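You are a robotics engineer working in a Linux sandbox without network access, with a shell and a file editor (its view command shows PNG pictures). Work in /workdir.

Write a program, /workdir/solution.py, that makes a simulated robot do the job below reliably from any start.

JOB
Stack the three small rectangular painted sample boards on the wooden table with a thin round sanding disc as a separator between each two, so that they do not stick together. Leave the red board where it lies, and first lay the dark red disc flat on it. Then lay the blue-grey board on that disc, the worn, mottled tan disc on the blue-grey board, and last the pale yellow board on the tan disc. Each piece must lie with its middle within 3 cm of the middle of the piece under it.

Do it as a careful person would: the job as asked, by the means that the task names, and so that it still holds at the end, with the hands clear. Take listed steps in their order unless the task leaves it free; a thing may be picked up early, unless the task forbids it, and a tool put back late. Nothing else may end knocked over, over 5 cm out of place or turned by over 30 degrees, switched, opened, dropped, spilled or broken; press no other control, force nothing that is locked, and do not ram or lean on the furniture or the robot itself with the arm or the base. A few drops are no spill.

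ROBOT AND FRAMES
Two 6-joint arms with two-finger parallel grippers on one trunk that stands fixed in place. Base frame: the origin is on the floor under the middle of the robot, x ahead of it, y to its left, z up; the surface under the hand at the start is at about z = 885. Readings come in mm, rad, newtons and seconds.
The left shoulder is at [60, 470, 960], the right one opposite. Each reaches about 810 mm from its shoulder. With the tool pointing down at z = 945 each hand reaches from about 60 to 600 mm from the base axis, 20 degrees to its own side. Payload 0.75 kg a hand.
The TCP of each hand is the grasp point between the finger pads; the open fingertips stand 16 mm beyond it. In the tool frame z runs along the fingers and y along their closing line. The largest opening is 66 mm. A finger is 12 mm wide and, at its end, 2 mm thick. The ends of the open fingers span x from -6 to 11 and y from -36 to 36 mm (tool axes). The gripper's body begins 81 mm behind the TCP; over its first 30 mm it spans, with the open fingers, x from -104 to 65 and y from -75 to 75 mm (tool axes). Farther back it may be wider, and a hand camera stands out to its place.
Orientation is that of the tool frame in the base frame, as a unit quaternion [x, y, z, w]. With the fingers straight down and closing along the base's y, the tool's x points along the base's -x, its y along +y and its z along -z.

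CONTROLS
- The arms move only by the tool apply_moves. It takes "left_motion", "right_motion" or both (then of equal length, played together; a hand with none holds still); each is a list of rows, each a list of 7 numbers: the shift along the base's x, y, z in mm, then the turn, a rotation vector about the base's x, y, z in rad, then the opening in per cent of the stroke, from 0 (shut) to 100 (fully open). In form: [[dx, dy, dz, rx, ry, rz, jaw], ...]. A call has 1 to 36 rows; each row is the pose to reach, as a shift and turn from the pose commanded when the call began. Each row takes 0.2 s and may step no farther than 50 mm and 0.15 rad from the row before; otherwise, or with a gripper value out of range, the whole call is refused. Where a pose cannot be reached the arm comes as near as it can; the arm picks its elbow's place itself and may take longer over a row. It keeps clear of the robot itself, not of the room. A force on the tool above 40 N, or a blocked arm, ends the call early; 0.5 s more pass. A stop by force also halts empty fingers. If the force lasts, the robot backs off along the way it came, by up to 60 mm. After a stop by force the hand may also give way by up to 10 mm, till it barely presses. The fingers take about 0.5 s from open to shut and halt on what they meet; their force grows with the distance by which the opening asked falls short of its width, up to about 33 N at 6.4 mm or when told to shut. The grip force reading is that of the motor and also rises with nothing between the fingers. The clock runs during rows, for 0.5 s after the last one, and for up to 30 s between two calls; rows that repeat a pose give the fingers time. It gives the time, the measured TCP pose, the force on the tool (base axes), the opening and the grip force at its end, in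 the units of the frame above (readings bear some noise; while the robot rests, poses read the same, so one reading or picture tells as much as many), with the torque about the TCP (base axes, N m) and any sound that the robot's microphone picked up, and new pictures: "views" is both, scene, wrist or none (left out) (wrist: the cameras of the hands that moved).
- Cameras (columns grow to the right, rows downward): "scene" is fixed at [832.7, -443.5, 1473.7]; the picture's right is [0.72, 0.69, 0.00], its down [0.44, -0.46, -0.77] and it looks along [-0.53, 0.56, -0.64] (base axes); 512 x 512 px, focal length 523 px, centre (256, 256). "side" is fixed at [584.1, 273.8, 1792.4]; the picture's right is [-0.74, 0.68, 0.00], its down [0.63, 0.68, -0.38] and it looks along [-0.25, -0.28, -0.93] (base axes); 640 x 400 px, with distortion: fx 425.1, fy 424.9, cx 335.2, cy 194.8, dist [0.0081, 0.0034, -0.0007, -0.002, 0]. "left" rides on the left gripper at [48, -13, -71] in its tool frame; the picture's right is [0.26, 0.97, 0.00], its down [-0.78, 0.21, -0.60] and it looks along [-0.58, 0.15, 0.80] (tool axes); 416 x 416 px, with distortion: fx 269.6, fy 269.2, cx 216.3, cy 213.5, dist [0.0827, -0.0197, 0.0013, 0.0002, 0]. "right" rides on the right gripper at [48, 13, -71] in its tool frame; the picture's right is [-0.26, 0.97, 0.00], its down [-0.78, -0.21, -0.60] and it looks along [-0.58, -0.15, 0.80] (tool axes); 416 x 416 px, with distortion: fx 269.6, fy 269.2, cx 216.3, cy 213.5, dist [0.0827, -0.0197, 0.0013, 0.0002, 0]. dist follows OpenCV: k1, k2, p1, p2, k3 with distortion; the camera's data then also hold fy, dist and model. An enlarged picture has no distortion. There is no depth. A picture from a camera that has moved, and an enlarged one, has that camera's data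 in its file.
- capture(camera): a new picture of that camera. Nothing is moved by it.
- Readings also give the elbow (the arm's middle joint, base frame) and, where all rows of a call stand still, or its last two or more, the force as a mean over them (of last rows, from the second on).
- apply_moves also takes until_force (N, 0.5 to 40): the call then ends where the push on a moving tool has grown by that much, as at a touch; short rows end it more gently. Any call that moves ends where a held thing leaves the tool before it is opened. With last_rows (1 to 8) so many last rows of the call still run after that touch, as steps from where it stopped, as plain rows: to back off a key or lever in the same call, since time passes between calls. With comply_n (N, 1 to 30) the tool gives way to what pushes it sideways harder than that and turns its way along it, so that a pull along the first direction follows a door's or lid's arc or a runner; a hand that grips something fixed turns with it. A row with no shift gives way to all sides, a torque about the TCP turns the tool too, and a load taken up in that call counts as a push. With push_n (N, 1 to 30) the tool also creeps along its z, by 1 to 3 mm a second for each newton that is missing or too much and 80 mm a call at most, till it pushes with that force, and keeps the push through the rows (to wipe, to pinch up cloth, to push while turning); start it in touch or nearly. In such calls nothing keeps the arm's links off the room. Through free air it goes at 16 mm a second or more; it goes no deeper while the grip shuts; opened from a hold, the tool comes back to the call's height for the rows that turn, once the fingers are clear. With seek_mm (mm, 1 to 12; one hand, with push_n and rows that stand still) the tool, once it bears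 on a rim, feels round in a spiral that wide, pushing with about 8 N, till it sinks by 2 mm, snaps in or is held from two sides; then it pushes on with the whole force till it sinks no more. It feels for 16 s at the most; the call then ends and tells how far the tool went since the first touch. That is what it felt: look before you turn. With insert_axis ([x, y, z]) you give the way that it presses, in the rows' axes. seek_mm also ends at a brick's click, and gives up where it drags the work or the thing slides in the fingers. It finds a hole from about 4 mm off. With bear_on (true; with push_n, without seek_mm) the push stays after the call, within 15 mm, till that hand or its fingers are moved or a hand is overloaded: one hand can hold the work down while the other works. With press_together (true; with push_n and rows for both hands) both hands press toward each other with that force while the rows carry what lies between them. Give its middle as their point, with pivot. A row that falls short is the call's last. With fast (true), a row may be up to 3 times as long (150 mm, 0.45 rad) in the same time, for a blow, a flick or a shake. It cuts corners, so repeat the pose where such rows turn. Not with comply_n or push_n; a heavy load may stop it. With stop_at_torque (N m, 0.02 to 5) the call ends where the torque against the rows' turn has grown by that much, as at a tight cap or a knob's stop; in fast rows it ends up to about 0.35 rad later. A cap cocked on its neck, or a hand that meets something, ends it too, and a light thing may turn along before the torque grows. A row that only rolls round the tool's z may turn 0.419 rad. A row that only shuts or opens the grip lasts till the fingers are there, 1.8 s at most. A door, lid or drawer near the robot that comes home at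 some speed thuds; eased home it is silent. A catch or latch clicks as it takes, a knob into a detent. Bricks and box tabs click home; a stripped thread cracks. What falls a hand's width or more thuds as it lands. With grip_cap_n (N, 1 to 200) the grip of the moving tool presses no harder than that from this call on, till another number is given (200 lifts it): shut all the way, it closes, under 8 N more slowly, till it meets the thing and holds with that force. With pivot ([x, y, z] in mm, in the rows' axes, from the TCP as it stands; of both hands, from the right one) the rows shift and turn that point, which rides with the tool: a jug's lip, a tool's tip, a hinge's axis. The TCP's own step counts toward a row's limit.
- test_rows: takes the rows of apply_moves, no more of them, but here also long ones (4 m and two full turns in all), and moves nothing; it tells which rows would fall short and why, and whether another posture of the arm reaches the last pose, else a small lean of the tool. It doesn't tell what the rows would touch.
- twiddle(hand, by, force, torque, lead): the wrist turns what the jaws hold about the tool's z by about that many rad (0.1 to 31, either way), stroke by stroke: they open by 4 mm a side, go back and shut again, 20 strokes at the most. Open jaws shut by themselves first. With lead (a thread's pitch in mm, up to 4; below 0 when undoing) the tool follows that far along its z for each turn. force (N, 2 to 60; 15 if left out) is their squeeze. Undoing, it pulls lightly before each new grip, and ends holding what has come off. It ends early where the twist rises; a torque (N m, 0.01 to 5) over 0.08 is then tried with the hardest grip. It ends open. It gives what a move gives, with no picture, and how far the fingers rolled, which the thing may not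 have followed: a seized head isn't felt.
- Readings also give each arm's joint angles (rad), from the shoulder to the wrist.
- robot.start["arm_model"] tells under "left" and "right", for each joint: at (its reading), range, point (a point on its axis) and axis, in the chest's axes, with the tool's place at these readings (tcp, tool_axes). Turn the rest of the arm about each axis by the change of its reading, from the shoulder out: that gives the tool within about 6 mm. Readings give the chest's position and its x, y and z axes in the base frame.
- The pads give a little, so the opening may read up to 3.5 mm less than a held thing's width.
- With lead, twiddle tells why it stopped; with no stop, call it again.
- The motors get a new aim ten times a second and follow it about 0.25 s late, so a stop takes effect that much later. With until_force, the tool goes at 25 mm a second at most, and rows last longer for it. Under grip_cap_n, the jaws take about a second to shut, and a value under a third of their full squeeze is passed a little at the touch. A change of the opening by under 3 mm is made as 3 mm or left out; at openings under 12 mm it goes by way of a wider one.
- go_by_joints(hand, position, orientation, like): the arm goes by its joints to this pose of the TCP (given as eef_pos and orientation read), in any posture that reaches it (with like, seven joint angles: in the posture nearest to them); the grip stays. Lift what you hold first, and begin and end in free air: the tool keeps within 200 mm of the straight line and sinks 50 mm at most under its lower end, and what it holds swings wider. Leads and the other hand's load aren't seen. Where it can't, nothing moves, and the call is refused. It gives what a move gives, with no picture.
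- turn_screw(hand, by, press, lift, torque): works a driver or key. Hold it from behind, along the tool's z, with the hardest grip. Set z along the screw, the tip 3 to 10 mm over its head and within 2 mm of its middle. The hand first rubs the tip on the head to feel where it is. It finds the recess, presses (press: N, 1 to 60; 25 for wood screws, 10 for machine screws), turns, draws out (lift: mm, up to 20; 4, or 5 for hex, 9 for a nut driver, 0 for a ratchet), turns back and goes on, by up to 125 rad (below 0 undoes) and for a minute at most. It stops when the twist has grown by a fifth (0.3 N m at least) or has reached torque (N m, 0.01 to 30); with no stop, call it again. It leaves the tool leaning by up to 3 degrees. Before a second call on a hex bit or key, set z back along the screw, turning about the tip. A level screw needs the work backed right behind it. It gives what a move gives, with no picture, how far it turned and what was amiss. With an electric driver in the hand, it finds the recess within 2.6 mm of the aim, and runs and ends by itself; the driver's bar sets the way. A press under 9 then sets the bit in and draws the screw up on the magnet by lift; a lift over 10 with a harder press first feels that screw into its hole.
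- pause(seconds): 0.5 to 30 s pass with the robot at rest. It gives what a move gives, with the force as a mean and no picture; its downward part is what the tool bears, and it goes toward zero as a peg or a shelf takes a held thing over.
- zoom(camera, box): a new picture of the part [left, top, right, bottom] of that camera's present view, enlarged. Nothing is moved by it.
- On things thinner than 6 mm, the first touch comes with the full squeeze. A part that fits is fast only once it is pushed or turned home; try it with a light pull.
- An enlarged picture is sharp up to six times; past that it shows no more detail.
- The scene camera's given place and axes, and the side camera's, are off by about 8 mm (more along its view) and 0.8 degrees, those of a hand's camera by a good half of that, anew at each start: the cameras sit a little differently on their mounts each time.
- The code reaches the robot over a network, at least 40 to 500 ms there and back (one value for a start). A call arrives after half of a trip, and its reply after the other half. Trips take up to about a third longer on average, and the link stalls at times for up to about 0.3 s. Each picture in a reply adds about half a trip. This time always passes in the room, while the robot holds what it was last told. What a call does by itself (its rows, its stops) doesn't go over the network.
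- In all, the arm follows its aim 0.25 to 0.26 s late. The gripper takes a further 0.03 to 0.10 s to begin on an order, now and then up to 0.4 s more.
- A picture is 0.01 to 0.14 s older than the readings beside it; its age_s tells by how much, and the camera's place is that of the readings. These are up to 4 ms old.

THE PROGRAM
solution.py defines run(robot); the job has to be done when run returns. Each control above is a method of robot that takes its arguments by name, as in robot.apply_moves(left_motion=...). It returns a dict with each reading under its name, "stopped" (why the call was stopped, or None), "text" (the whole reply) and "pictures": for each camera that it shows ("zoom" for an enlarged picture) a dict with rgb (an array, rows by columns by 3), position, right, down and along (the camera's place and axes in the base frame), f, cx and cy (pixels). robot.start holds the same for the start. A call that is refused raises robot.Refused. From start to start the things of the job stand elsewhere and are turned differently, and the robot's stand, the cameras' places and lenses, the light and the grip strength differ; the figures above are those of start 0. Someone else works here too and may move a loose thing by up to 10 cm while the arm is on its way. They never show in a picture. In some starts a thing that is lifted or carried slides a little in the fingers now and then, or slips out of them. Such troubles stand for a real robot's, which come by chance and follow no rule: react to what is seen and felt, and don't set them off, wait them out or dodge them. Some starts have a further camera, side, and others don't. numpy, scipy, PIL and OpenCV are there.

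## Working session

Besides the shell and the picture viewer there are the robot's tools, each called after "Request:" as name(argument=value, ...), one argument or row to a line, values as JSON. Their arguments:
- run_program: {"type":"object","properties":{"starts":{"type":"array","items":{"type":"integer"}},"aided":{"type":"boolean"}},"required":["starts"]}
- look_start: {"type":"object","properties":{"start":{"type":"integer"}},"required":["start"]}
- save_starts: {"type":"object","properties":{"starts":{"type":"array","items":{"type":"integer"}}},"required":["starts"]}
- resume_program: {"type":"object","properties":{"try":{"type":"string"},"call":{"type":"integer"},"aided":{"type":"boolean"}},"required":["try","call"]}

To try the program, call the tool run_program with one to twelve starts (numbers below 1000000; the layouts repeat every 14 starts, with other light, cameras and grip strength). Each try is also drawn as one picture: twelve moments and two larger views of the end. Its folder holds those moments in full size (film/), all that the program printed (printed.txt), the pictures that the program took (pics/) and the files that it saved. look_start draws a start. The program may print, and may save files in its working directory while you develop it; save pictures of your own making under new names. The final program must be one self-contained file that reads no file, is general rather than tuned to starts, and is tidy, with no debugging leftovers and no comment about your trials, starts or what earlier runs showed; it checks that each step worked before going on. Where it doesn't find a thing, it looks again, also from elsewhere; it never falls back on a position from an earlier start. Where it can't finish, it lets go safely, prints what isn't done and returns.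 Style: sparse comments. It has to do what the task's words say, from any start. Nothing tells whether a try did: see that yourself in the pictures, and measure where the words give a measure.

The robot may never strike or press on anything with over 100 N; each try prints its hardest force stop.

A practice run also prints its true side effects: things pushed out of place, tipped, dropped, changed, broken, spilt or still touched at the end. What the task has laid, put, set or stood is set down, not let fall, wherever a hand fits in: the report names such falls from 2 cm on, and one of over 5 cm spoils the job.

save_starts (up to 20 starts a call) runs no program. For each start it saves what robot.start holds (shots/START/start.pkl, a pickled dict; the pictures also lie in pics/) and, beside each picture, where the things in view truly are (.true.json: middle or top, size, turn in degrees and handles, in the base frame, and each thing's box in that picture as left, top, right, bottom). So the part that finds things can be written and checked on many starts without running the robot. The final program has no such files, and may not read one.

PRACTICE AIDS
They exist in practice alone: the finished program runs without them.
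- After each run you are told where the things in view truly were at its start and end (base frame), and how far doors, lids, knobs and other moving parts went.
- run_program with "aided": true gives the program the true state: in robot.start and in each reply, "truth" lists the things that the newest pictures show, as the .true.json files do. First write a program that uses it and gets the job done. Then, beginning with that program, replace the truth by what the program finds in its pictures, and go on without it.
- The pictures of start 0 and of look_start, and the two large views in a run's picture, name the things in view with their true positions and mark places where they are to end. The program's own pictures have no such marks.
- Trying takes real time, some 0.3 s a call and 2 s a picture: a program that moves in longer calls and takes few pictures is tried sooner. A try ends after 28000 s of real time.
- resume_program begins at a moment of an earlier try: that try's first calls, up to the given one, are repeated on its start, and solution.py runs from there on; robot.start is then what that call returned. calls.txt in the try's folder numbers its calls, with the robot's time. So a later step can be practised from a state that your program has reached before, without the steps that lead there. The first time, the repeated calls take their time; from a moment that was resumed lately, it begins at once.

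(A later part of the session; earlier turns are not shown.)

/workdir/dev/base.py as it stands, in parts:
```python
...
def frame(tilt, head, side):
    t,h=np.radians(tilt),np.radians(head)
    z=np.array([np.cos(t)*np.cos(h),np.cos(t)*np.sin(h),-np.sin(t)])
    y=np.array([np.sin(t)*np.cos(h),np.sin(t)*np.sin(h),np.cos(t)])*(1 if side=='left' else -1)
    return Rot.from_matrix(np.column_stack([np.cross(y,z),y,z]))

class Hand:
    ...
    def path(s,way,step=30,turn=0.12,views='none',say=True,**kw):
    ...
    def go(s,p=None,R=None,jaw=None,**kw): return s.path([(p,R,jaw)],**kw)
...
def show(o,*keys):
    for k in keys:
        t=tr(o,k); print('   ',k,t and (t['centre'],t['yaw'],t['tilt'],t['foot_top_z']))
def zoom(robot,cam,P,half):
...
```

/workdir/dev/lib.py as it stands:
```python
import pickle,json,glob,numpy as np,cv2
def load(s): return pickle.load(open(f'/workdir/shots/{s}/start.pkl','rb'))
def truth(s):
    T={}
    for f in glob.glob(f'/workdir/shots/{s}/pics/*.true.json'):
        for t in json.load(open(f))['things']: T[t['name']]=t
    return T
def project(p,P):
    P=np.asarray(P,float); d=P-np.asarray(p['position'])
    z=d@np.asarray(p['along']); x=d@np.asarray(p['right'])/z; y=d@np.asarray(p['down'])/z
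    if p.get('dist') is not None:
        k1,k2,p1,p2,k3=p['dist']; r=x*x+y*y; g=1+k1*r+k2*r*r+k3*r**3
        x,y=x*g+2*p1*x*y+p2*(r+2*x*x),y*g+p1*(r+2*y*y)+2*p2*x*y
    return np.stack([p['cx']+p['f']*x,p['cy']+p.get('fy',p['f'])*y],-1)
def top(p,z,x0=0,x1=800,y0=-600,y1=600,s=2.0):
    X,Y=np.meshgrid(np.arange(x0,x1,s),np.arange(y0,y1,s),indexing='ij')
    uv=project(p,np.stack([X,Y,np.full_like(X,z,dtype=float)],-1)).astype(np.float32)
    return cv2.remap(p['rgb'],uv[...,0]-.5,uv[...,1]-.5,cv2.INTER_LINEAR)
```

View /workdir/view/a.png

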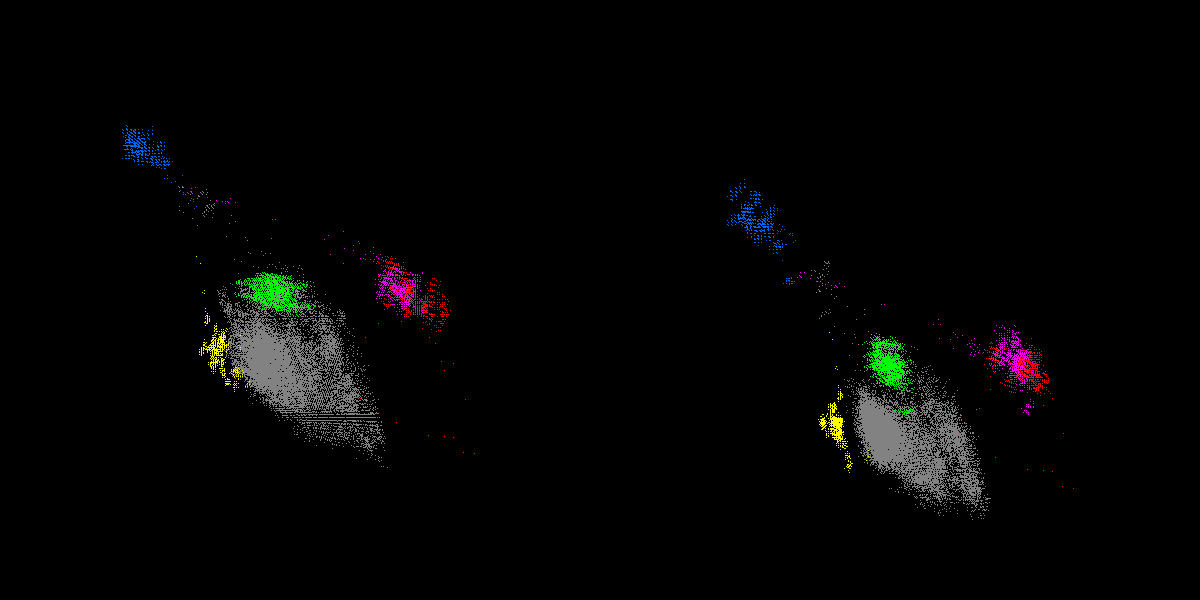

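```bash
cd /workdir; cat > dev/tips.py <<'E'
import sys; sys.path.insert(0,'dev')
from lib import *
from scipy.spatial.transform import Rotation as Rot
np.set_printoptions(precision=1,suppress=True,linewidth=200)
def nominal(p,side):
    g=-1 if side=='left' else 1
    q=dict(p); q['position']=np.array([48,13*g,-71.]); a=np.array([-.577,-.1535*g,.8022]); r=np.array([-.257*g,.966,0]); r-=a*(a@r); r/=np.linalg.norm(r)
    q['along']=a;q['right']=r;q['down']=np.cross(a,r); return q
A={}
for s in range(14):
    d=load(s)
    for c in ('left','right'):
        p=d['pictures'][c]; q=nominal(p,c); g=p['rgb'].max(-1); m=g<0.42*np.median(g[g>70])
        m=cv2.morphologyEx(m.astype(np.uint8),cv2.MORPH_OPEN,np.ones((3,3)))
        n,lab=cv2.connectedComponents(m)
        out=[]
        for y in (-1,1):
            uv=project(q,[11,34*y,16]); l=lab[260,5] if y<0 else lab[260,410]
            if (c=='left')==(y>0): l=lab[400,380] if y>0 else lab[400,30]
            v,u=np.nonzero((lab==l)); k=np.hypot(u-uv[0],v-uv[1])<45; u,v=u[k],v[k]
            dirn=np.array([-y*.7,-.7]) if (c=='left')==(y<0) else np.array([-y*.3,-.95])
            i=np.argmax(u*dirn[0]+v*dirn[1]); out+= [u[i]+.5-uv[0],v[i]+.5-uv[1]]
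        A.setdefault(c,[]).append(out)
for c in A: print(c); print(np.array(A[c])); print(np.mean(A[c],0),np.std(A[c],0))
ims=[]
for s,c in ((2,'left'),(1,'right')):
    p=load(s)['pictures'][c]; q=nominal(p,c); im=(255*(p['rgb'][:,:,::-1]/255.)**.55).astype(np.uint8)[80:300]; im=cv2.resize(im,None,fx=3,fy=3,interpolation=cv2.INTER_CUBIC)
    for y in (-36,-33,33,36):
        for x in (-6,11):
            u,v=project(q,[x,y,16]); cv2.circle(im,(int(u*3),int((v-80)*3)),3,(0,255,0),-1)
    ims.append(im)
cv2.imwrite('view/a.png',np.vstack(ims))
E
python3 dev/tips.py
```

```text
left
[[ -1.   14.7 -12.4   9.5]
 [  5.    9.7   6.6  10.5]
 [-15.    0.7  -7.4   2.5]
 [ -6.    4.7 -17.4   3.5]
 [ -4.   -2.3 -10.4  -2.5]
 [  3.    9.7  10.6  12.5]
 [  7.   10.7  -3.4   8.5]
 [  1.    0.7 -13.4  -2.5]
 [ 22.   29.7  13.6  24.5]
 [  6.   19.7 -16.4  14.5]
 [-21.   -1.3 -11.4   2.5]
 [ -9.    9.7   4.6  12.5]
 [  0.   14.7 -14.4  10.5]
 [  2.   10.7  40.6 -17.5]]
[-0.7  9.5 -2.2  6.4] [10.   8.5 15.5  9.6]
right
[[  5.8   3.5  15.3  -1.2]
 [ 17.8   8.5   5.3  12.8]
 [ -2.2   4.5   7.3   3.8]
 [  3.8   2.5   1.3   2.8]
 [ 12.8   6.5  17.3   3.8]
 [  2.8  -0.5   8.3  -2.2]
 [  7.8   1.5  11.3  -2.2]
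 [ 10.8 -12.5  18.3 -16.2]
 [ 13.8  16.5   1.3  18.8]
 [ 10.8  15.5  -1.7  19.8]
 [ 13.8 -42.5  -1.7  31.8]
 [  9.8   7.5  -3.7  13.8]
 [ 15.8  12.5   4.3  15.8]
 [  6.8  -0.5  -1.7   0.8]]
[9.3 1.7 5.8 7.3] [ 5.3 14.2  7.2 11.7]
```

View /workdir/view/a.png

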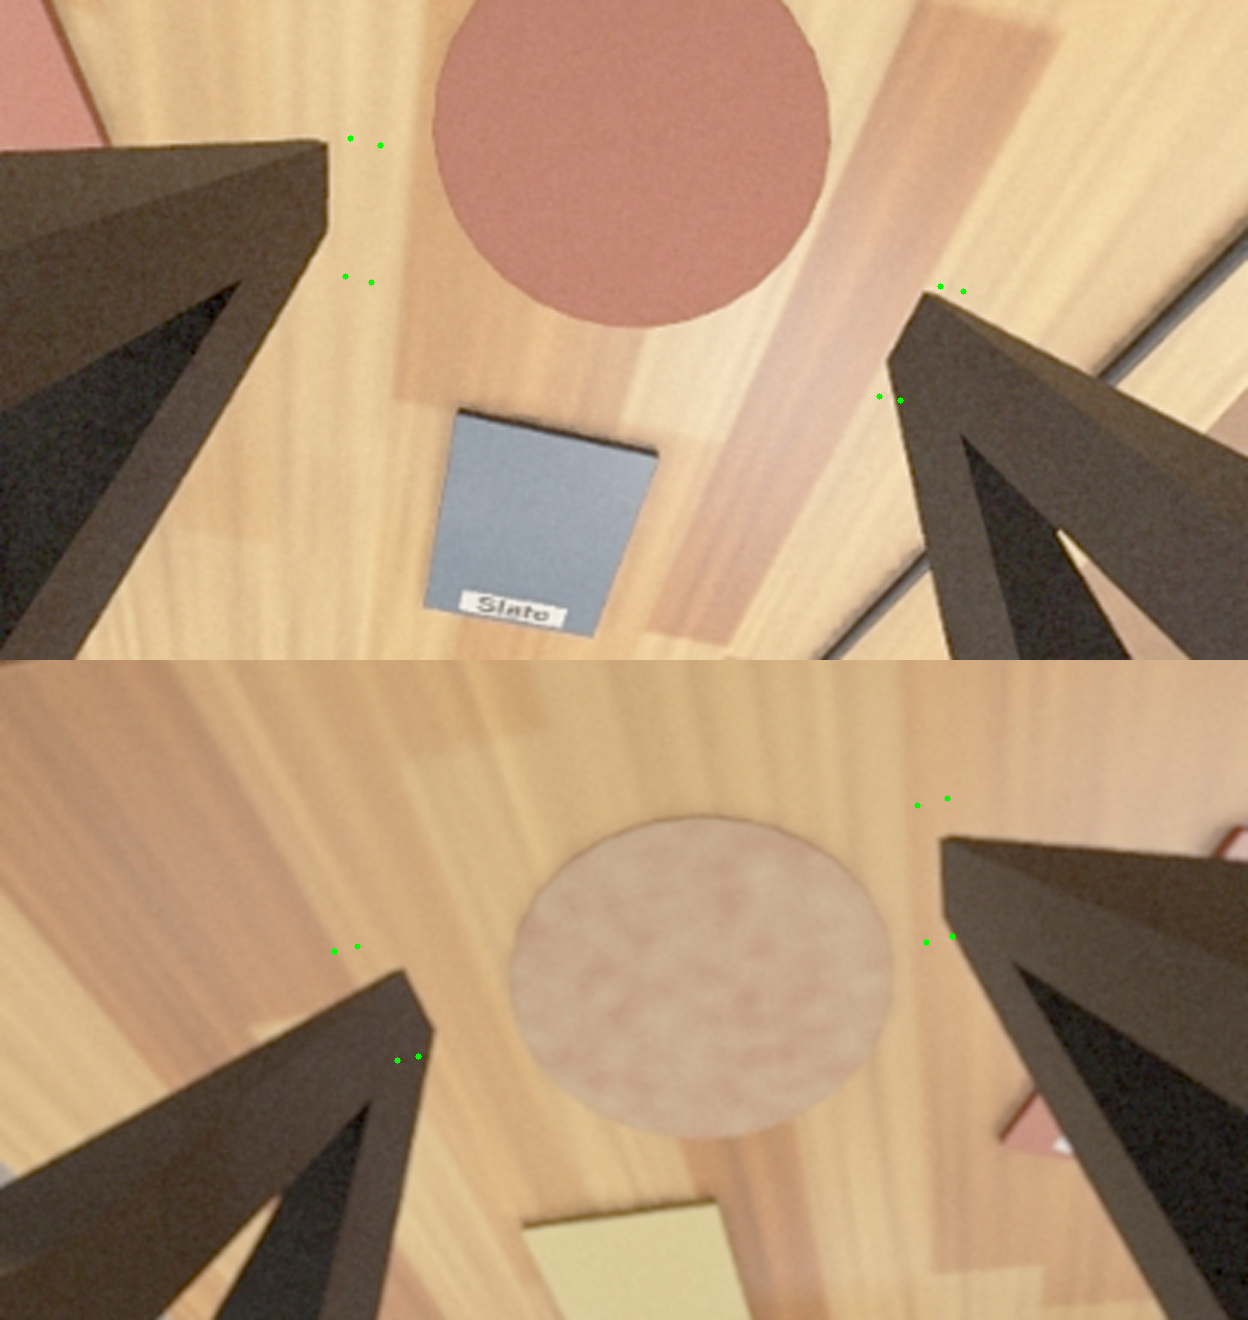

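```bash
cd /workdir; mkdir -p src; cat > src/a_vision.py <<'E'
"""Stacks three sample boards with a sanding disc between each two.

Every piece is wider than the jaws. It is slid part way over the table's front
edge, taken by its faces, carried low and lowered on to the stack on one finger.
"""
from collections import namedtuple

import cv2
import numpy as np
from scipy.optimize import least_squares
from scipy.spatial.transform import Rotation as Rot

TABLE = 885.0
UP = np.array([0.0, 0.0, 1.0])

# tone: log(R/G), log(B/G) and log brightness, less those of the wood
Piece = namedtuple("Piece", "name round length width thick tone weight")
RED_BOARD = Piece("red board", False, 125, 85, 6, (0.39, 0.21, -0.30), (1.0, 0.6, 0.3))
RED_DISC = Piece("dark red disc", True, 128, 128, 2, (0.35, 0.24, -0.38), (1.0, 0.6, 0.3))
BLUE_BOARD = Piece("blue-grey board", False, 125, 85, 6, (-0.39, 0.64, -0.25), (0.7, 0.6, 0.35))
TAN_DISC = Piece("tan disc", True, 128, 128, 2, (-0.02, 0.24, 0.0), (0.8, 1.3, 0.5))
YELLOW_BOARD = Piece("pale yellow board", False, 125, 85, 6, (-0.17, 0.05, 0.17), (1.8, 0.5, 0.5))
ORDER = (RED_BOARD, RED_DISC, BLUE_BOARD, TAN_DISC, YELLOW_BOARD)

# p: middle of the top face; R: x along the length, z out of the face
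Pose = namedtuple("Pose", "p R")


def unit(v):
    v = np.asarray(v, float)
    return v / np.maximum(np.linalg.norm(v, axis=-1, keepdims=True), 1e-9)


def flat(angle):
    return np.array([np.cos(angle), np.sin(angle), 0.0])


def gap(a, b):
    return float(np.hypot(a[0] - b[0], a[1] - b[1]))


def sample(image, uv):
    shape = uv.shape[:-1]
    grid = np.clip(uv - 0.5, -9, 9999).reshape(shape[0], -1, 2).astype(np.float32)
    out = cv2.remap(image, grid, None, cv2.INTER_LINEAR, borderMode=cv2.BORDER_REPLICATE)
    return out.reshape(shape + image.shape[2:])


class View:
    """A picture with its camera."""

    def __init__(self, picture):
        self.pos = np.array(picture["position"], float)
        self.axes = Rot.from_matrix([picture[k] for k in ("right", "down", "along")]).as_matrix()
        self.focal = np.array([picture["f"], picture.get("fy") or picture["f"]], float)
        self.centre = np.array([picture["cx"], picture["cy"]], float)
        self.dist = picture.get("dist")
        self.rgb = cv2.GaussianBlur(np.asarray(picture["rgb"], np.float32), (0, 0), 0.8)
        self.size = np.array(self.rgb.shape[1::-1])
        log = np.log(cv2.GaussianBlur(self.rgb, (0, 0), 0.7) + 6)
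        self.tone = np.dstack([log[..., 0] - log[..., 1], log[..., 2] - log[..., 1], log.mean(-1)])
        self.wood = None

    def project(self, points):
        local = (np.asarray(points, float) - self.pos) @ self.axes.T
        xy = local[..., :2] / np.maximum(local[..., 2:], 1.0)
        if self.dist is not None:
            k1, k2, p1, p2, k3 = self.dist
            x, y = xy[..., 0], xy[..., 1]
            r = np.minimum(x * x + y * y, 2.0)
            gain = 1 + r * (k1 + r * (k2 + r * k3))
            xy = np.stack([x * gain + 2 * p1 * x * y + p2 * (r + 2 * x * x),
                           y * gain + p1 * (r + 2 * y * y) + 2 * p2 * x * y], -1)
        return self.centre + self.focal * xy

    def shows(self, uv, margin=2):
        return np.all((uv > margin) & (uv < self.size - margin), axis=-1)

    def find_wood(self):
        x, y = np.meshgrid(np.arange(320, 760, 6.0), np.arange(-340, 420, 6.0))
        uv = self.project(np.dstack([x, y, np.full_like(x, TABLE)]))
        tone = sample(self.tone, uv)[self.shows(uv)]
        warm = tone[(tone[:, 1] < -0.25) & (tone[:, 0] < 0.6) & (tone[:, 2] > 3.9)]
        self.wood = np.median(warm if len(warm) > 40 else self.tone.reshape(-1, 3), axis=0)

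    def unlike(self, piece, tone=None):
        """Per pixel, 0 for the piece's colour up to 1 for any other."""
        tone = self.wood + piece.tone if tone is None else tone
        far = np.linalg.norm((self.tone - tone) * piece.weight, axis=-1)
        return (far ** 2 / (far ** 2 + 0.17 ** 2)).astype(np.float32)

    def not_table(self):
        grey = np.clip((self.tone[..., 1] - self.wood[1] - 0.10) / 0.2, 0, 1)
        dark = np.clip((self.wood[2] - self.tone[..., 2] - 0.35) / 0.5, 0, 1)
        return np.maximum(grey, dark).astype(np.float32)


def polyline(corners, step):
    """Points along the corners, and the way that the line runs at each."""
    points, ways = [], []
    for a, b in zip(corners[:-1], corners[1:]):
        n = max(2, int(np.linalg.norm(b - a) / step))
        points.append(a + np.outer((np.arange(n) + 0.5) / n, b - a))
        ways.append(np.tile(unit(b - a), (n, 1)))
    return np.vstack(points), np.vstack(ways)


def outline(piece, pose):
    """Points on the rim of the top face, the tangents there and the outward normals."""
    if piece.round:
        a = np.linspace(0, 2 * np.pi, 96, endpoint=False)
        points = np.column_stack([np.cos(a), np.sin(a), 0 * a]) * piece.length / 2
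        ways = np.cross(UP, unit(points))
    else:
        signs = np.array([[1, 1, 0], [-1, 1, 0], [-1, -1, 0], [1, -1, 0], [1, 1, 0]])
        points, ways = polyline(signs * [piece.length / 2, piece.width / 2, 0], 4.3)
    return pose.p + pose.R.apply(points), pose.R.apply(ways), pose.R.apply(np.cross(ways, UP))


def shifted(x, pivot, points):
    return pivot + x[:3] + Rot.from_rotvec(x[3:]).apply(points - pivot)


def find_edges(view, uv, normal, unlike, reach):
    """Offsets along the normals to the nearest strong edge, and their strengths."""
    t = np.arange(-reach - 2, reach + 2.01, 0.5)
    line = uv[:, None] + t[None, :, None] * normal[:, None]
    if reach > 3:
        profile = sample(unlike, line)
        slope = profile[:, 8:] - profile[:, :-8]
    else:
        profile = sample(view.rgb, line)
        slope = np.linalg.norm(profile[:, 6:-2] - profile[:, 2:-6], axis=-1) / 40
    t = t[4:-4]
    best = np.argmax(slope * np.exp(-0.5 * (t / reach) ** 2), axis=1)
    rows = np.arange(len(uv))
    k = np.clip(best, 1, len(t) - 2)
    a, b, c = slope[rows, k - 1], slope[rows, k], slope[rows, k + 1]
    offset = t[k] + 0.25 * np.clip((c - a) / np.maximum(2 * b - a - c, 1e-6), -2, 2)
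    seen = view.shows(uv + offset[:, None] * normal) & view.shows(uv)
    return offset, np.clip(b / 0.3, 0, 1) * seen


def fit(view, contours, pivot, spread, reaches, start=None):
    """Moves the contours, as one body, on to their edges in the picture.

    A contour is (points, tangents, normals, unlike). spread is the expected size of the
    shift (mm) and the turn about pivot (rad). Gives that move and each contour's support.
    """
    spread = np.maximum(np.asarray(spread, float), 1e-6)
    x = np.zeros(6) if start is None else np.array(start, float)
    points, ways, outs = (np.vstack([c[i] for c in contours]) for i in range(3))
    ends = np.cumsum([0] + [len(c[0]) for c in contours])
    parts = [slice(a, b) for a, b in zip(ends[:-1], ends[1:])]

    def place(x):
        uv, ahead, beside = (view.project(shifted(x, pivot, points + d)) for d in (0, ways, outs))
        normal = unit((ahead - uv)[:, ::-1] * [1, -1])
        return uv, normal * np.sign(np.sum(normal * (beside - uv), axis=1))[:, None]

    for reach in reaches:
        uv, normal = place(x)
        found = [find_edges(view, uv[s], normal[s], c[3], reach) for s, c in zip(parts, contours)]
        offset, strength = (np.concatenate(v) for v in zip(*found))
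        steps = np.diag([0.1] * 3 + [0.001] * 3)
        slope = np.column_stack([np.sum((view.project(shifted(x + d, pivot, points)) - uv) * normal, axis=1)
                                 / d.sum() for d in steps]) * spread
        noise, change = 0.8 + 0.3 * reach, np.zeros(6)
        for tolerance in (1.0, 0.6, 0.35, 0.25, 0.25):
            w = strength / (1 + ((offset - slope @ change) / (tolerance * reach)) ** 2) ** 2 / noise ** 2
            change = np.linalg.solve(slope.T @ (slope * w[:, None]) + np.eye(6),
                                     slope.T @ (w * offset) - x / spread)
        x = x + change * spread

    uv, normal = place(x)
    support = []
    for s, c in zip(parts, contours):
        offset, strength = find_edges(view, uv[s], normal[s], c[3], 3)
        rise = sample(c[3], uv[s] + 3 * normal[s]) - sample(c[3], uv[s] - 3 * normal[s])
        support.append(float(np.mean((np.abs(offset) < 1.5) * (strength > 0.4) * (rise > 0.06))))
    return x, support


def moved(pose, x, pivot):
    return Pose(shifted(x, pivot, pose.p), Rot.from_rotvec(x[3:]) * pose.R)


def face_tone(view, piece, pose):
    points = outline(piece, pose)[0]
    uv = view.project(np.vstack([pose.p + k * (points - pose.p) for k in (0.3, 0.5, 0.7)]))
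    tone = sample(view.tone, uv)[view.shows(uv)]
    return np.median(tone, axis=0) if len(tone) else view.wood + piece.tone


def settle(view, piece, pose, spread, reach):
    """Refines a piece's pose; gives it with the share of its rim that was seen."""
    contour = outline(piece, pose) + (view.unlike(piece),)
    x, _ = fit(view, [contour], pose.p, spread, (reach, reach, max(4, reach / 2)))
    contour = contour[:3] + (view.unlike(piece, face_tone(view, piece, moved(pose, x, pose.p))),)
    x, support = fit(view, [contour], pose.p, spread, (max(4, reach / 3), 4, 2.5, 2), x)
    return moved(pose, x, pose.p), support[0]


def candidates(view, piece, z, near=None, radius=None):
    """The likeliest places of a piece that lies flat with its top at z."""
    cell = 2.5
    low, high = np.array([150.0, -540.0]), np.array([880.0, 640.0])
    if near is not None:
        low, high = near[:2] - radius - 85, near[:2] + radius + 85
    x, y = np.meshgrid(*(np.arange(a, b, cell) for a, b in zip(low, high)), indexing="ij")
    uv = view.project(np.dstack([x, y, np.full_like(x, z)]))
    seen = view.shows(uv).astype(np.float32)
    unlike = cv2.GaussianBlur(sample(view.unlike(piece), uv), (0, 0), 1.0)
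    grad = np.stack(np.gradient(unlike)) * seen
    grad = (grad / np.sqrt((grad ** 2).sum(0) + 0.04 ** 2)).astype(np.float32)
    foreign = unlike * seen + 0.5 * (1 - seen)
    best, yaws = np.full(x.shape, -9.0), np.zeros(x.shape)
    for yaw in [0.0] if piece.round else np.radians(np.arange(0, 180, 6)):
        points, _, outs = outline(piece, Pose(np.zeros(3), Rot.from_rotvec(yaw * UP)))
        kernels = np.zeros((3, 65, 65), np.float32)
        for scale, k, value in ((1, 0, outs[:, 0]), (1, 1, outs[:, 1]), (0.8, 2, 0.5), (0.4, 2, 0.5)):
            i, j = np.round(points[:, :2].T * scale / cell).astype(int) + 32
            np.add.at(kernels[k], (i, j), value / len(points))
        rim_x, rim_y, face = (cv2.filter2D(image, -1, kernel, borderType=cv2.BORDER_REPLICATE)
                              for image, kernel in zip((*grad, foreign), kernels))
        score = rim_x + rim_y - 0.5 * face
        yaws[score > best] = yaw
        best = np.maximum(best, score)
    if near is not None:
        best[np.hypot(x - near[0], y - near[1]) > radius] = -9
    for _ in range(3):
        k = np.unravel_index(np.argmax(best), best.shape)
        if best[k] < 0.05:
            return
        yield Pose(np.array([x[k], y[k], z]), Rot.from_rotvec(yaws[k] * UP)), best[k]
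        best[np.hypot(x - x[k], y - y[k]) < 30] = -9


def find_table_edge(view):
    """The front edge as x = a + b * y, or None."""
    x, y = np.meshgrid(np.arange(190, 420, 0.5), np.arange(-330, 400, 5.0))
    uv = view.project(np.dstack([x, y, np.full_like(x, TABLE)]))
    off = sample(view.not_table(), uv)
    seen = view.shows(uv)
    step = (off[:, :-12] - off[:, 12:]) * (seen[:, :-12] & seen[:, 12:])
    at, y = x[0, 6:-6], y[:, 0]
    best = (0, 0, 0)
    for b in np.arange(-0.12, 0.121, 0.005):
        votes = np.mean([np.interp(at + b * v, at, row, 0, 0) for v, row in zip(y, step)], axis=0)
        best = max(best, (votes.max(), at[votes.argmax()], b))
    if best[0] < 0.12:
        return None
    contour = edge_line(best[1:], -330, 400) + (view.not_table(),)
    pivot = np.array([best[1], 0, TABLE])
    move, _ = fit(view, [contour], pivot, (10, 0, 0, 0, 0, 0.05), (4, 2.5, 2))
    return best[1] + move[0], best[2] - move[5]


def edge_line(edge, y0, y1):
    points, ways = polyline(np.array([[edge[0] + edge[1] * y, y, TABLE] for y in (y0, y1)]), 6.0)
    return points, ways, np.cross(UP, ways)
E
cat > dev/t_find.py <<'E'
import sys,time; sys.path[:0]=['dev','src']
from lib import load,truth
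from a_vision import *
np.set_printoptions(precision=1,suppress=True,linewidth=200)
N=dict(zip(ORDER,['brick sample board','new sanding disc','slate sample board','used sanding disc','straw sample board']))
for s in map(int,sys.argv[1:]):
    d=load(s); T=truth(s)
    for c in ('scene',):
        v=View(d['pictures'][c]); v.find_wood(); out=[]; E=[]; t=time.time()
        for pc in ORDER:
            C=list(candidates(v,pc,TABLE+pc.thick))
            po,sup=settle(v,pc,C[0][0],(10,10,15,0,0,.1),5)
            po2,sup=settle(v,pc,C[0][0],(10,10,0,0,0,.1),5)
            e=po2.p[:2]-T[N[pc]]['centre'][:2]; E.append(e)
            out.append(f"{C[0][1]:.2f}/{C[1][1] if len(C)>1 else 0:.2f} s{sup:.2f} {e} z{po.p[2]-po2.p[2]:.0f}")
        e=find_table_edge(v)
        print(s,' | '.join(out),f'edge {e[0]:.0f} {e[1]:.3f} {time.time()-t:.1f}s')
E
python3 dev/t_find.py $(seq 0 13)
```

```text
0 0.89/0.47 s0.93 [10.3 -4.7] z-2 | 0.96/0.28 s1.00 [13.1 -5.1] z-4 | 0.91/0.40 s0.99 [ 11.9 -12.2] z-0 | 0.97/0.09 s0.89 [ 8.7 -0.9] z-5 | 0.92/0.39 s0.85 [ 4.4 -2. ] z-12 edge 261 0.012 1.7s
1 0.80/0.49 s0.54 [-11.2 -19.4] z4 | 0.95/0.25 s1.00 [ -8.9 -18.4] z1 | 0.92/0.40 s0.98 [ -8.5 -16.7] z10 | 0.88/0.13 s0.96 [-12.3 -22.3] z5 | 0.94/0.45 s0.99 [-11.2 -22. ] z-2 edge 290 0.009 1.7s
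2 0.90/0.50 s1.00 [ 0.9 -8.5] z9 | 0.94/0.26 s1.00 [ -2.5 -11.5] z-3 | 0.91/0.34 s0.99 [ -3.  -11.2] z7 | 0.95/0.12 s0.91 [ 0.8 -7.6] z-2 | 0.94/0.41 s1.00 [-2.9 -6.2] z-8 edge 251 -0.009 1.6s
3 0.90/0.46 s0.81 [-0.7 12.4] z-0 | 0.94/0.27 s1.00 [-1.9 11.6] z-10 | 0.92/0.40 s0.97 [-4.6 11. ] z-3 | 0.90/0.10 s0.83 [ 1.2 17.1] z-10 | 0.90/0.40 s0.71 [-4.3 17.6] z-19 edge 252 -0.009 1.7s
4 0.85/0.46 s0.77 [-14.7  -3.7] z8 | 0.91/0.21 s1.00 [-15.3  -4. ] z3 | 0.83/0.32 s0.88 [-14.3  -5.5] z8 | 0.77/0.00 s0.95 [-15.9  -4.9] z8 | 0.85/0.33 s1.00 [-13.1  -5.3] z3 edge 227 -0.028 1.8s
5 0.90/0.44 s0.97 [13.4 -5.9] z3 | 0.96/0.26 s0.78 [14.4 -6.7] z-9 | 0.93/0.43 s1.00 [13.4 -8.6] z-0 | 0.95/0.09 s0.95 [ 8.7 -5.8] z-5 | 0.94/0.48 s1.00 [ 6.6 -5.9] z-1 edge 314 0.027 1.8s
6 0.88/0.51 s0.88 [ 15.1 -10.2] z-9 | 0.96/0.29 s1.00 [ 18.  -11.5] z-3 | 0.91/0.39 s0.89 [ 17.6 -13.1] z4 | 0.95/0.17 s0.98 [ 13.7 -11.2] z3 | 0.94/0.45 s1.00 [ 13.6 -11.4] z-1 edge 317 0.014 1.8s
7 0.78/0.46 s0.74 [ -3.8 -11.7] z6 | 0.96/0.23 s1.00 [ -6.4 -13.4] z2 | 0.93/0.41 s1.00 [ -4.6 -12.5] z5 | 0.90/0.09 s0.94 [ -7.9 -16.1] z6 | 0.94/0.41 s1.00 [ -6.4 -14.4] z0 edge 242 0.003 1.9s
8 0.74/0.49 s0.88 [19.8 11.9] z-1 | 0.96/0.26 s0.95 [18.8  4.8] z-9 | 0.86/0.36 s0.89 [16.4  6.7] z-8 | 0.91/0.12 s0.90 [21.1 12.4] z-4 | 0.89/0.40 s0.91 [16.8  9.7] z-8 edge 273 -0.004 1.8s
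9 0.85/0.49 s0.52 [-19.1 -15.5] z15 | 0.96/0.24 s0.98 [-20.4 -12.5] z7 | 0.92/0.41 s0.97 [-17.5 -11.3] z11 | 0.87/0.08 s0.79 [-25.5 -19.6] z11 | 0.89/0.40 s1.00 [-21.6 -16.8] z6 edge 239 0.009 1.9s
10 0.80/0.49 s0.64 [-20.8 -13.9] z5 | 0.97/0.35 s0.59 [-23.6  -5. ] z6 | 0.93/0.44 s0.65 [-23.   -1.6] z11 | 0.95/0.13 s0.83 [-21.5 -17.2] z5 | 0.93/0.41 s0.82 [-11.1 -13.5] z10 edge 221 -0.018 1.8s
11 0.88/0.52 s0.83 [9.1 8. ] z7 | 0.96/0.25 s1.00 [10.   7.5] z-4 | 0.93/0.37 s1.00 [10.4  7. ] z8 | 0.91/0.10 s0.99 [8.6 8.6] z1 | 0.93/0.46 s1.00 [7.4 7. ] z-5 edge 260 0.004 1.8s
12 0.72/0.54 s0.50 [-2.7  0.6] z9 | 0.97/0.29 s1.00 [-4.9  2.6] z8 | 0.93/0.38 s0.68 [-4.6  1.2] z15 | 0.92/0.13 s0.86 [-11.4  -2.8] z3 | 0.94/0.46 s0.99 [-7.7 -2.2] z4 edge 238 0.012 1.9s
13 0.86/0.51 s0.77 [ 2.6 10.6] z4 | 0.98/0.22 s1.00 [-4.   9.2] z-4 | 0.94/0.38 s0.99 [-5.5 11.3] z6 | 0.96/0.10 s0.93 [ 5.  12.7] z-12 | 0.93/0.41 s0.51 [ 0.5 16.5] z-20 edge 257 -0.033 1.8s
```

```bash
cd /workdir; cat > dev/t_fing.py <<'E'
import sys,time; sys.path[:0]=['dev','src']
from lib import load,truth
from a_vision import *
np.set_printoptions(precision=2,suppress=True,linewidth=200)
def fingers(par,half):
    x1,x2,s1,s2,so,si,t,z=par; out=[]
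    for g in (-1,1):
        L=24
        for seg,o in (([[x1+s1*L,g*(half+t+so*L),z-L],[x1,g*(half+t),z]],[1,0,0]),([[x1,g*half,z],[x2,g*half,z]],[0,-g,0]),([[x2,g*half,z],[x2-s2*L,g*(half+si*L),z-L]],[0,-g,0])):
            p,w=polyline(np.array(seg,float),1.2); out.append((p,w,np.tile(o,(len(p),1)).astype(float)))
    return tuple(np.vstack([o[i] for o in out]) for i in range(3))
V=[]
for s in range(14):
    d=load(s)
    for c in ('left','right'):
        v=View(d['pictures'][c]); v.find_wood(); g=-1 if c=='left' else 1
        a=unit([-.577,-.1535*g,.8022]); r=np.array([-.257*g,.966,0]); r=unit(r-a*(a@r)); v.axes=np.array([r,np.cross(a,r),a]); v.pos=np.array([48,13*g,-71.])
        light=np.clip((v.tone[...,2]-v.wood[2]+1.2)/0.6,0,1).astype(np.float32)
        V.append((v,light,d[c+'_width']/2))
par=np.array([7.7,-2.5,.37,.37,.28,.05,2,16.]); X=[None]*len(V)
for it in range(6):
    data=[]
    for i,(v,light,h) in enumerate(V):
        c=fingers(par,h)+(light,)
        X[i],sup=fit(v,[c],v.pos,(4,4,4,.005,.005,.005),(35,25,12,6,3,2) if it==0 else (6,3,2),X[i])
        P,W,O=c[:3]; uv,ah,be=(v.project(shifted(X[i],v.pos,P+d)) for d in (0,W,O)); n=unit((ah-uv)[:,::-1]*[1,-1]); n*=np.sign(np.sum(n*(be-uv),1))[:,None]
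        off,st=find_edges(v,uv,n,light,6 if it<2 else 3); data.append((uv+off[:,None]*n,n,st,sup[0]))
    def res(q):
        pp=np.r_[q[:5],.05,2,q[5]]; r=[]
        for i,(v,light,h) in enumerate(V):
            x=X[i].copy(); x[:3]=q[6+3*i:9+3*i]; tgt,n,st,_=data[i]; P=fingers(pp,h)[0]
            r+=[np.sum((v.project(shifted(x,v.pos,P))-tgt)*n,1)*st*.3,x[:3]/4]
        return np.concatenate(r+[[(pp[7]-16)/.5,(pp[4]-.28)/.03]])
    n0=len(fingers(par,33)[0])
    try:
        q=least_squares(res,np.r_[par[:5],par[7],np.concatenate([x[:3] for x in X])],loss='soft_l1',max_nfev=4).x
    except ValueError as e: print(e); break
    par=np.r_[q[:5],.05,2,q[5]]
    for i in range(len(V)): X[i][:3]=q[6+3*i:9+3*i]
    print(par,np.array([d[3] for d in data]).round(2).min(),np.mean([d[3] for d in data]))
print(np.array(X)[:,:3].T); print(np.array(X)[0::2,:3].mean(0),np.array(X)[1::2,:3].mean(0))
E
sed -i 's/p,w=polyline(np.array(seg,float),1.2)/seg=np.array(seg,float); p,w=polyline(seg,np.linalg.norm(seg[1]-seg[0])\/(8.5 if seg[0,2]==seg[1,2] else 20.5))/' dev/t_fing.py; time python3 dev/t_fing.py
```

```text
[ 8.46 -0.57  0.24  0.28  0.37  0.05  2.   15.59] 0.32 0.43377976190476186
[ 8.43 -0.88  0.23  0.28  0.36  0.05  2.   15.75] 0.9 0.9646577380952381
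[ 8.5  -1.29  0.23  0.27  0.34  0.05  2.   15.88] 0.92 0.9906994047619045
[ 8.54 -1.26  0.24  0.27  0.33  0.05  2.   15.89] 0.99 0.9970238095238094
[ 8.54 -1.25  0.24  0.27  0.32  0.05  2.   15.89] 0.99 0.9966517857142857
[ 8.54 -1.25  0.24  0.27  0.31  0.05  2.   15.89] 0.99 0.9966517857142857
[[-3.13  3.67  1.61 -2.86  2.91  3.64 -1.22  1.82  1.91  1.45  2.69  3.74 -0.99  2.78  0.23  6.51 -3.27 -4.4  -6.25 -4.11  3.02 -9.12  3.06 -2.8  -3.38 -3.73 -1.19  1.45]
 [-1.12  3.71  2.    2.6  -3.81  1.24 -3.01  0.61 -2.25  4.57  2.05  2.18  1.46  3.17 -1.57  5.52  7.51  0.93  0.27  0.13 -5.46 -0.19 -1.03 -0.29 -1.11  2.02 -0.12  0.57]
 [ 1.86 -5.07 -4.36  2.55 -4.38 -6.08  3.38 -0.74  2.07 -4.18 -7.2  -3.06  1.06 -2.25  5.64 -0.9  -4.13  0.79  5.51  0.71 -4.71  2.09 -8.97  2.66  2.38  1.18  0.89  2.31]]
[-0.29 -0.44 -0.78] [-0.14  1.91 -0.71]
real	0m15.073s
user	0m17.011s
sys	0m0.201s
```

```bash
cd /workdir; cat >> src/a_vision.py <<'E'


def finger_outline(opening):
    """The outline of both fingertips as a hand's camera sees them, in tool axes."""
    parts = []
    for side in (-1, 1):
        y = opening / 2
        for ends, out in (([[14.3, y + 9.6, -8], [8.5, y + 2, 16]], (1, 0, 0)),
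                          ([[8.5, y, 16], [-1.3, y, 16]], (0, -side, 0)),
                          ([[-1.3, y, 16], [-7.8, y + 1.2, -8]], (0, -side, 0))):
            points, ways = polyline(np.array(ends) * [1, side, 1], 1.2)
            parts.append((points, ways, np.tile(out, (len(points), 1))))
    return tuple(np.vstack(v) for v in zip(*parts))
E
cat > dev/t_sag.py <<'E'
import sys,time,json,glob; sys.path[:0]=['dev','src']
from lib import load,truth
from a_vision import *
np.set_printoptions(precision=1,suppress=True,linewidth=200)
N=dict(zip(ORDER,['brick sample board','new sanding disc','slate sample board','used sanding disc','straw sample board']))
def nom(c):
    g=-1 if c=='left' else 1
    a=unit([-.577,-.1535*g,.8022]); r=np.array([-.257*g,.966,0]); r=unit(r-a*(a@r)); return np.array([48,13*g,-71.]),np.array([r,np.cross(a,r),a])
def mount(pic,c,w):
    v=View(pic); v.find_wood(); v.pos,v.axes=nom(c)
    light=np.clip((v.tone[...,2]-v.wood[2]+1.2)/0.6,0,1).astype(np.float32)
    x,sup=fit(v,[finger_outline(w)+(light,)],v.pos,(4,4,4,.005,.005,.005),(35,25,12,6,3,2))
    r=Rot.from_rotvec(x[3:]); return v.pos-r.inv().apply(x[:3]),v.axes@r.as_matrix()
def locate(pic,c,m,things,edge,draw=None):
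    v=View(pic); v.find_wood(); n=nom(c); R=Rot.from_matrix(v.axes.T@n[1]); p=v.pos-R.apply(n[0])
    v.pos=p+R.apply(m[0]); v.axes=m[1]@R.as_matrix().T
    C=[outline(pc,po)+(v.unlike(pc),) for pc,po in things]
    if edge: C.append(edge_line(edge,p[1]-200,p[1]+150)+(v.not_table(),))
    x,sup=fit(v,C,p,(12,12,12,.07,.07,.07),(40,30,20,10,5,3,2))
    r=Rot.from_rotvec(x[3:]).inv(); dp=-r.apply(x[:3])
    im=pic['rgb'][:,:,::-1].copy()
    for cc in C:
        for u in v.project(cc[0]): cv2.circle(im,tuple(np.clip(u,-9,999).astype(int)),1,(255,0,0),-1)
        for u in v.project(shifted(x,p,cc[0])): cv2.circle(im,tuple(np.clip(u,-9,999).astype(int)),1,(0,255,0),-1)
    return p,dp,np.degrees(r.as_rotvec()),np.round(sup,2),im
def pose(t): return Pose(np.array([*t['centre'][:2],t['foot_top_z'][1]]),Rot.from_euler('z',t['yaw']+90,degrees=True))
if __name__=='__main__':
  ims=[]
  for s in range(14):
    d=load(s); T=truth(s); out=f'{s} '
    for c,pcs in (('left',[RED_DISC,BLUE_BOARD]),('right',[TAN_DISC,YELLOW_BOARD])):
        m=mount(d['pictures'][c],c,d[c+'_width'])
        p,dp,dr,sup,im=locate(d['pictures'][c],c,m,[(pc,pose(T[N[pc]])) for pc in pcs],None); out+=f' {c} dp{dp} dr{dr} {sup.tolist()}'
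    print(out)
  d=load(0); T=truth(0); m=mount(d['pictures']['left'],'left',66.1)
  def pic(f):
    j=json.load(open(f+'.json')); j['rgb']=cv2.imread(f+'.png')[:,:,::-1]; return j
  D=lambda x,y,z:Pose(np.array([x,y,z],float),Rot.identity())
  for f,th,e in [(sorted(glob.glob('runs/003_start0/pics/*left.png'))[1][:-4],[(RED_DISC,D(383,225,887))],None),('runs/005_start0/pics/028_left',[(RED_DISC,D(279,227,887))],(250,0)),('runs/005_start0/pics/029_left',[(RED_DISC,D(279,227,887))],(250,0)),('runs/005_start0/pics/039_left',[(RED_DISC,D(472,32,893)),(YELLOW_BOARD,pose(T[N[YELLOW_BOARD]]))],None)]:
    p,dp,dr,sup,im=locate(pic(f),'left',m,th,e); print(f,p,dp,dr,sup.tolist()); ims.append(im)
  cv2.imwrite('view/a.png',np.hstack(ims))
E
python3 dev/t_sag.py
```

```text
0  left dp[-3.6 -2.3  4.9] dr[-4.7  2.9 -0.8] [0.84, 0.88] right dp[-0.5 -1.9  2.8] dr[-0.6  4.2  0.2] [0.86, 0.98]
1  left dp[ 3.1 -6.4  2.5] dr[ 0.6 -4.3 -1.9] [0.86, 0.9] right dp[ 0.5 -0.5  0.6] dr[-2.2 -1.7  0.8] [0.85, 0.98]
2  left dp[-0.3 -3.8  1.8] dr[-1.7 -0.9  0.4] [1.0, 0.95] right dp[-4.1  1.3  1.3] dr[ 1.   2.2 -3.1] [0.89, 0.97]
3  left dp[ 5.1 -1.4  2. ] dr[ 1.9 -1.7 -3.4] [0.93, 0.94] right dp[ 1.4  0.8 -1.1] dr[-2.2 -0.7  1.9] [0.69, 0.98]
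4  left dp[1.8 1.  4.3] dr[-0.5  0.7 -0.2] [0.79, 0.95] right dp[ 0.8 -2.6  0.2] dr[-0.7 -0.6  1.4] [0.75, 0.97]
5  left dp[2.3 0.2 3. ] dr[0.2 0.8 1.7] [1.0, 0.96] right dp[-2.9  2.8  0.8] dr[ 2.1  2.6 -1.7] [0.95, 0.99]
6  left dp[-3.3 -4.9  3.8] dr[-3.7  1.2  1. ] [0.97, 0.96] right dp[ 0.1 -3.   0.3] dr[ 1.2  3.9 -0.5] [0.99, 0.96]
7  left dp[2.1 3.  4. ] dr[-0.3  0.6  0.4] [1.0, 0.93] right dp[-1.7  3.2  0.5] dr[-0.9 -2.2 -3.6] [0.85, 0.98]
8  left dp[-1.   1.3  4.7] dr[-2.5  2.4  0.9] [0.86, 0.93] right dp[ 3.8  0.1 -0.6] dr[-3.6 -3.6  1.2] [0.83, 0.98]
9  left dp[2.  2.8 3.8] dr[1.5 0.8 0.4] [0.97, 0.97] right dp[-1.6  4.2  0.1] dr[-1.1 -1.2  2.9] [0.86, 0.98]
10  left dp[-0.3 -3.9  1.9] dr[-0.9 -1.3  5.1] [0.84, 0.92] right dp[-1.3  3.7  2.2] dr[ 0.2 -1.   3. ] [0.85, 0.97]
11  left dp[1.  3.  1.5] dr[ 0.8  0.9 -1.9] [0.96, 0.93] right dp[-0.3  5.8  1.5] dr[ 0.2 -3.4  1.2] [0.78, 0.96]
12  left dp[ 1.6 -2.7 -0.7] dr[-0.2 -1.9  1.2] [0.72, 0.97] right dp[ 0.3 -0.4 -0.9] dr[-0.8  0.8 -4.1] [0.97, 0.99]
13  left dp[2.3 5.6 1.1] dr[ 0.7 -0.6 -0.3] [0.82, 0.92] right dp[-3.7  2.2  4.4] dr[ 0.4 -0.4  1.2] [0.84, 0.99]
runs/003_start0/pics/002_left [375.1 226.  946.2] [-4.6 -0.9  0.7] [-2.9  2.5 -0. ] [0.69]
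runs/005_start0/pics/028_left [178.1 227.1 929.5] [-4.4 14.2 -8.5] [2.1 3.7 2.7] [0.96, 0.4]
runs/005_start0/pics/029_left [220.9 227.  898.9] [-3.2 15.3 -7.5] [1.7 3.1 3.2] [0.95, 0.45]
runs/005_start0/pics/039_left [400.7  47.8 947. ] [-2.3  7.7 -6.2] [-0.7  3.7  0.9] [0.86, 0.88]
```

View /workdir/view/a.png

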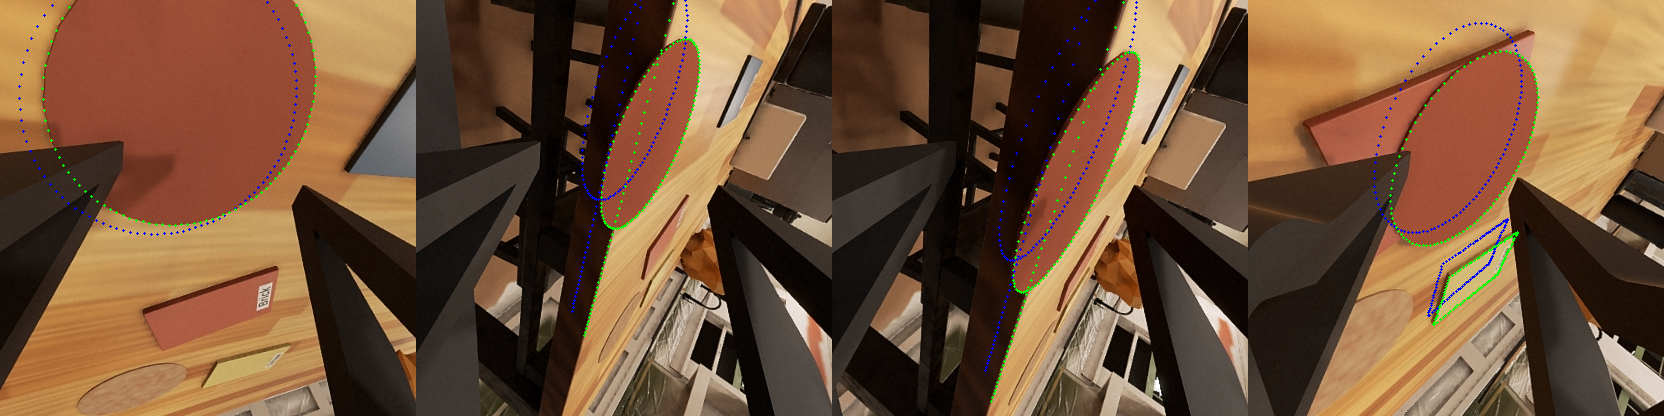

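```bash
cd /workdir
cat dev/base.py > solution.py; cat >> solution.py <<'E'
def run(robot):
    L=Hand(robot,'left'); log=[]; rng=np.random.default_rng(0)
    L.go([330,200,1040],frame(90,0,'left'))
    for c,t in (([400,45,990],40),([230,220,970],28),([500,200,990],65)):
        c=np.array(c,float); L.go(c,frame(t,0,'left'),say=False)
        for k in range(24):
            if k%3==0: tgt=c+rng.uniform(-25,25,3); tt=t+rng.uniform(-8,8); p0=L.cp.copy(); t0=t if k==0 else tl
            f=(0.25,0.5,1)[k%3]; tl=t0+(tt-t0)*f
            o=L.go(p0+(tgt-p0)*f,frame(tl,0,'left'),step=8,turn=.04,say=False)
            log.append((L.cp.copy(),L.cR.as_quat(),o['left_joint angles'],L.p,L.R.as_quat()))
    pickle.dump((robot.start['arm_model'],log),open('lag.pkl','wb'))
E
```

```text
(no output)
```

Request:
run_program(
  starts=[0,5],
)

```text
start 0: the program ran to its end; ended at 84 s after 76 calls; force stops 0; side effects: none; picture: runs/006_start0/film.png
truly, at the start (base frame, mm): new sanding disc middle [383.0, 225.0, 886.0], turned 127.0 degrees; brick sample board middle [448.0, 45.0, 888.0], turned 110.0 degrees; slate sample board middle [557.0, 254.0, 888.0], turned 90.0 degrees; used sanding disc middle [390.0, -120.0, 886.0], turned 90.0 degrees; straw sample board middle [554.0, -136.0, 888.0], turned 90.0 degrees
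truly, at the end (base frame, mm): new sanding disc middle [383.0, 225.0, 886.0], turned 127.0 degrees; brick sample board middle [448.0, 45.0, 888.0], turned 110.0 degrees; slate sample board middle [557.0, 254.0, 888.0], turned 90.0 degrees; used sanding disc middle [390.0, -120.0, 886.0], turned 90.0 degrees; straw sample board middle [554.0, -136.0, 888.0], turned 90.0 degrees
t=3.4 l p=[ 332.5  196.7 1033.7] dp=[ 2.5 -3.3 -6.3] dR=[0.9 2.3 0.5] f=[ 12.1 -13.2   2.4] w=66.1 g=0.1

start 5: the program ran to its end; ended at 93 s after 76 calls; force stops 0; side effects: none; picture: runs/006_start5/film.png
truly, at the start (base frame, mm): new sanding disc middle [459.0, 181.0, 886.0], turned 176.0 degrees; brick sample board middle [488.0, 37.0, 888.0], turned 75.0 degrees; slate sample board middle [619.0, 180.0, 888.0], turned 90.0 degrees; used sanding disc middle [440.0, -120.0, 886.0], turned 90.0 degrees; straw sample board middle [568.0, -150.0, 888.0], turned 90.0 degrees
truly, at the end (base frame, mm): new sanding disc middle [459.0, 181.0, 886.0], turned 176.0 degrees; brick sample board middle [488.0, 37.0, 888.0], turned 75.0 degrees; slate sample board middle [619.0, 180.0, 888.0], turned 90.0 degrees; used sanding disc middle [440.0, -120.0, 886.0], turned 90.0 degrees; straw sample board middle [568.0, -150.0, 888.0], turned 90.0 degrees
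t=3.6 l p=[ 331.5  197.3 1033.7] dp=[ 1.5 -2.7 -6.3] dR=[0.9 2.2 0.2] f=[ 12.  -12.4   3.9] w=66.0 g=0.0
```

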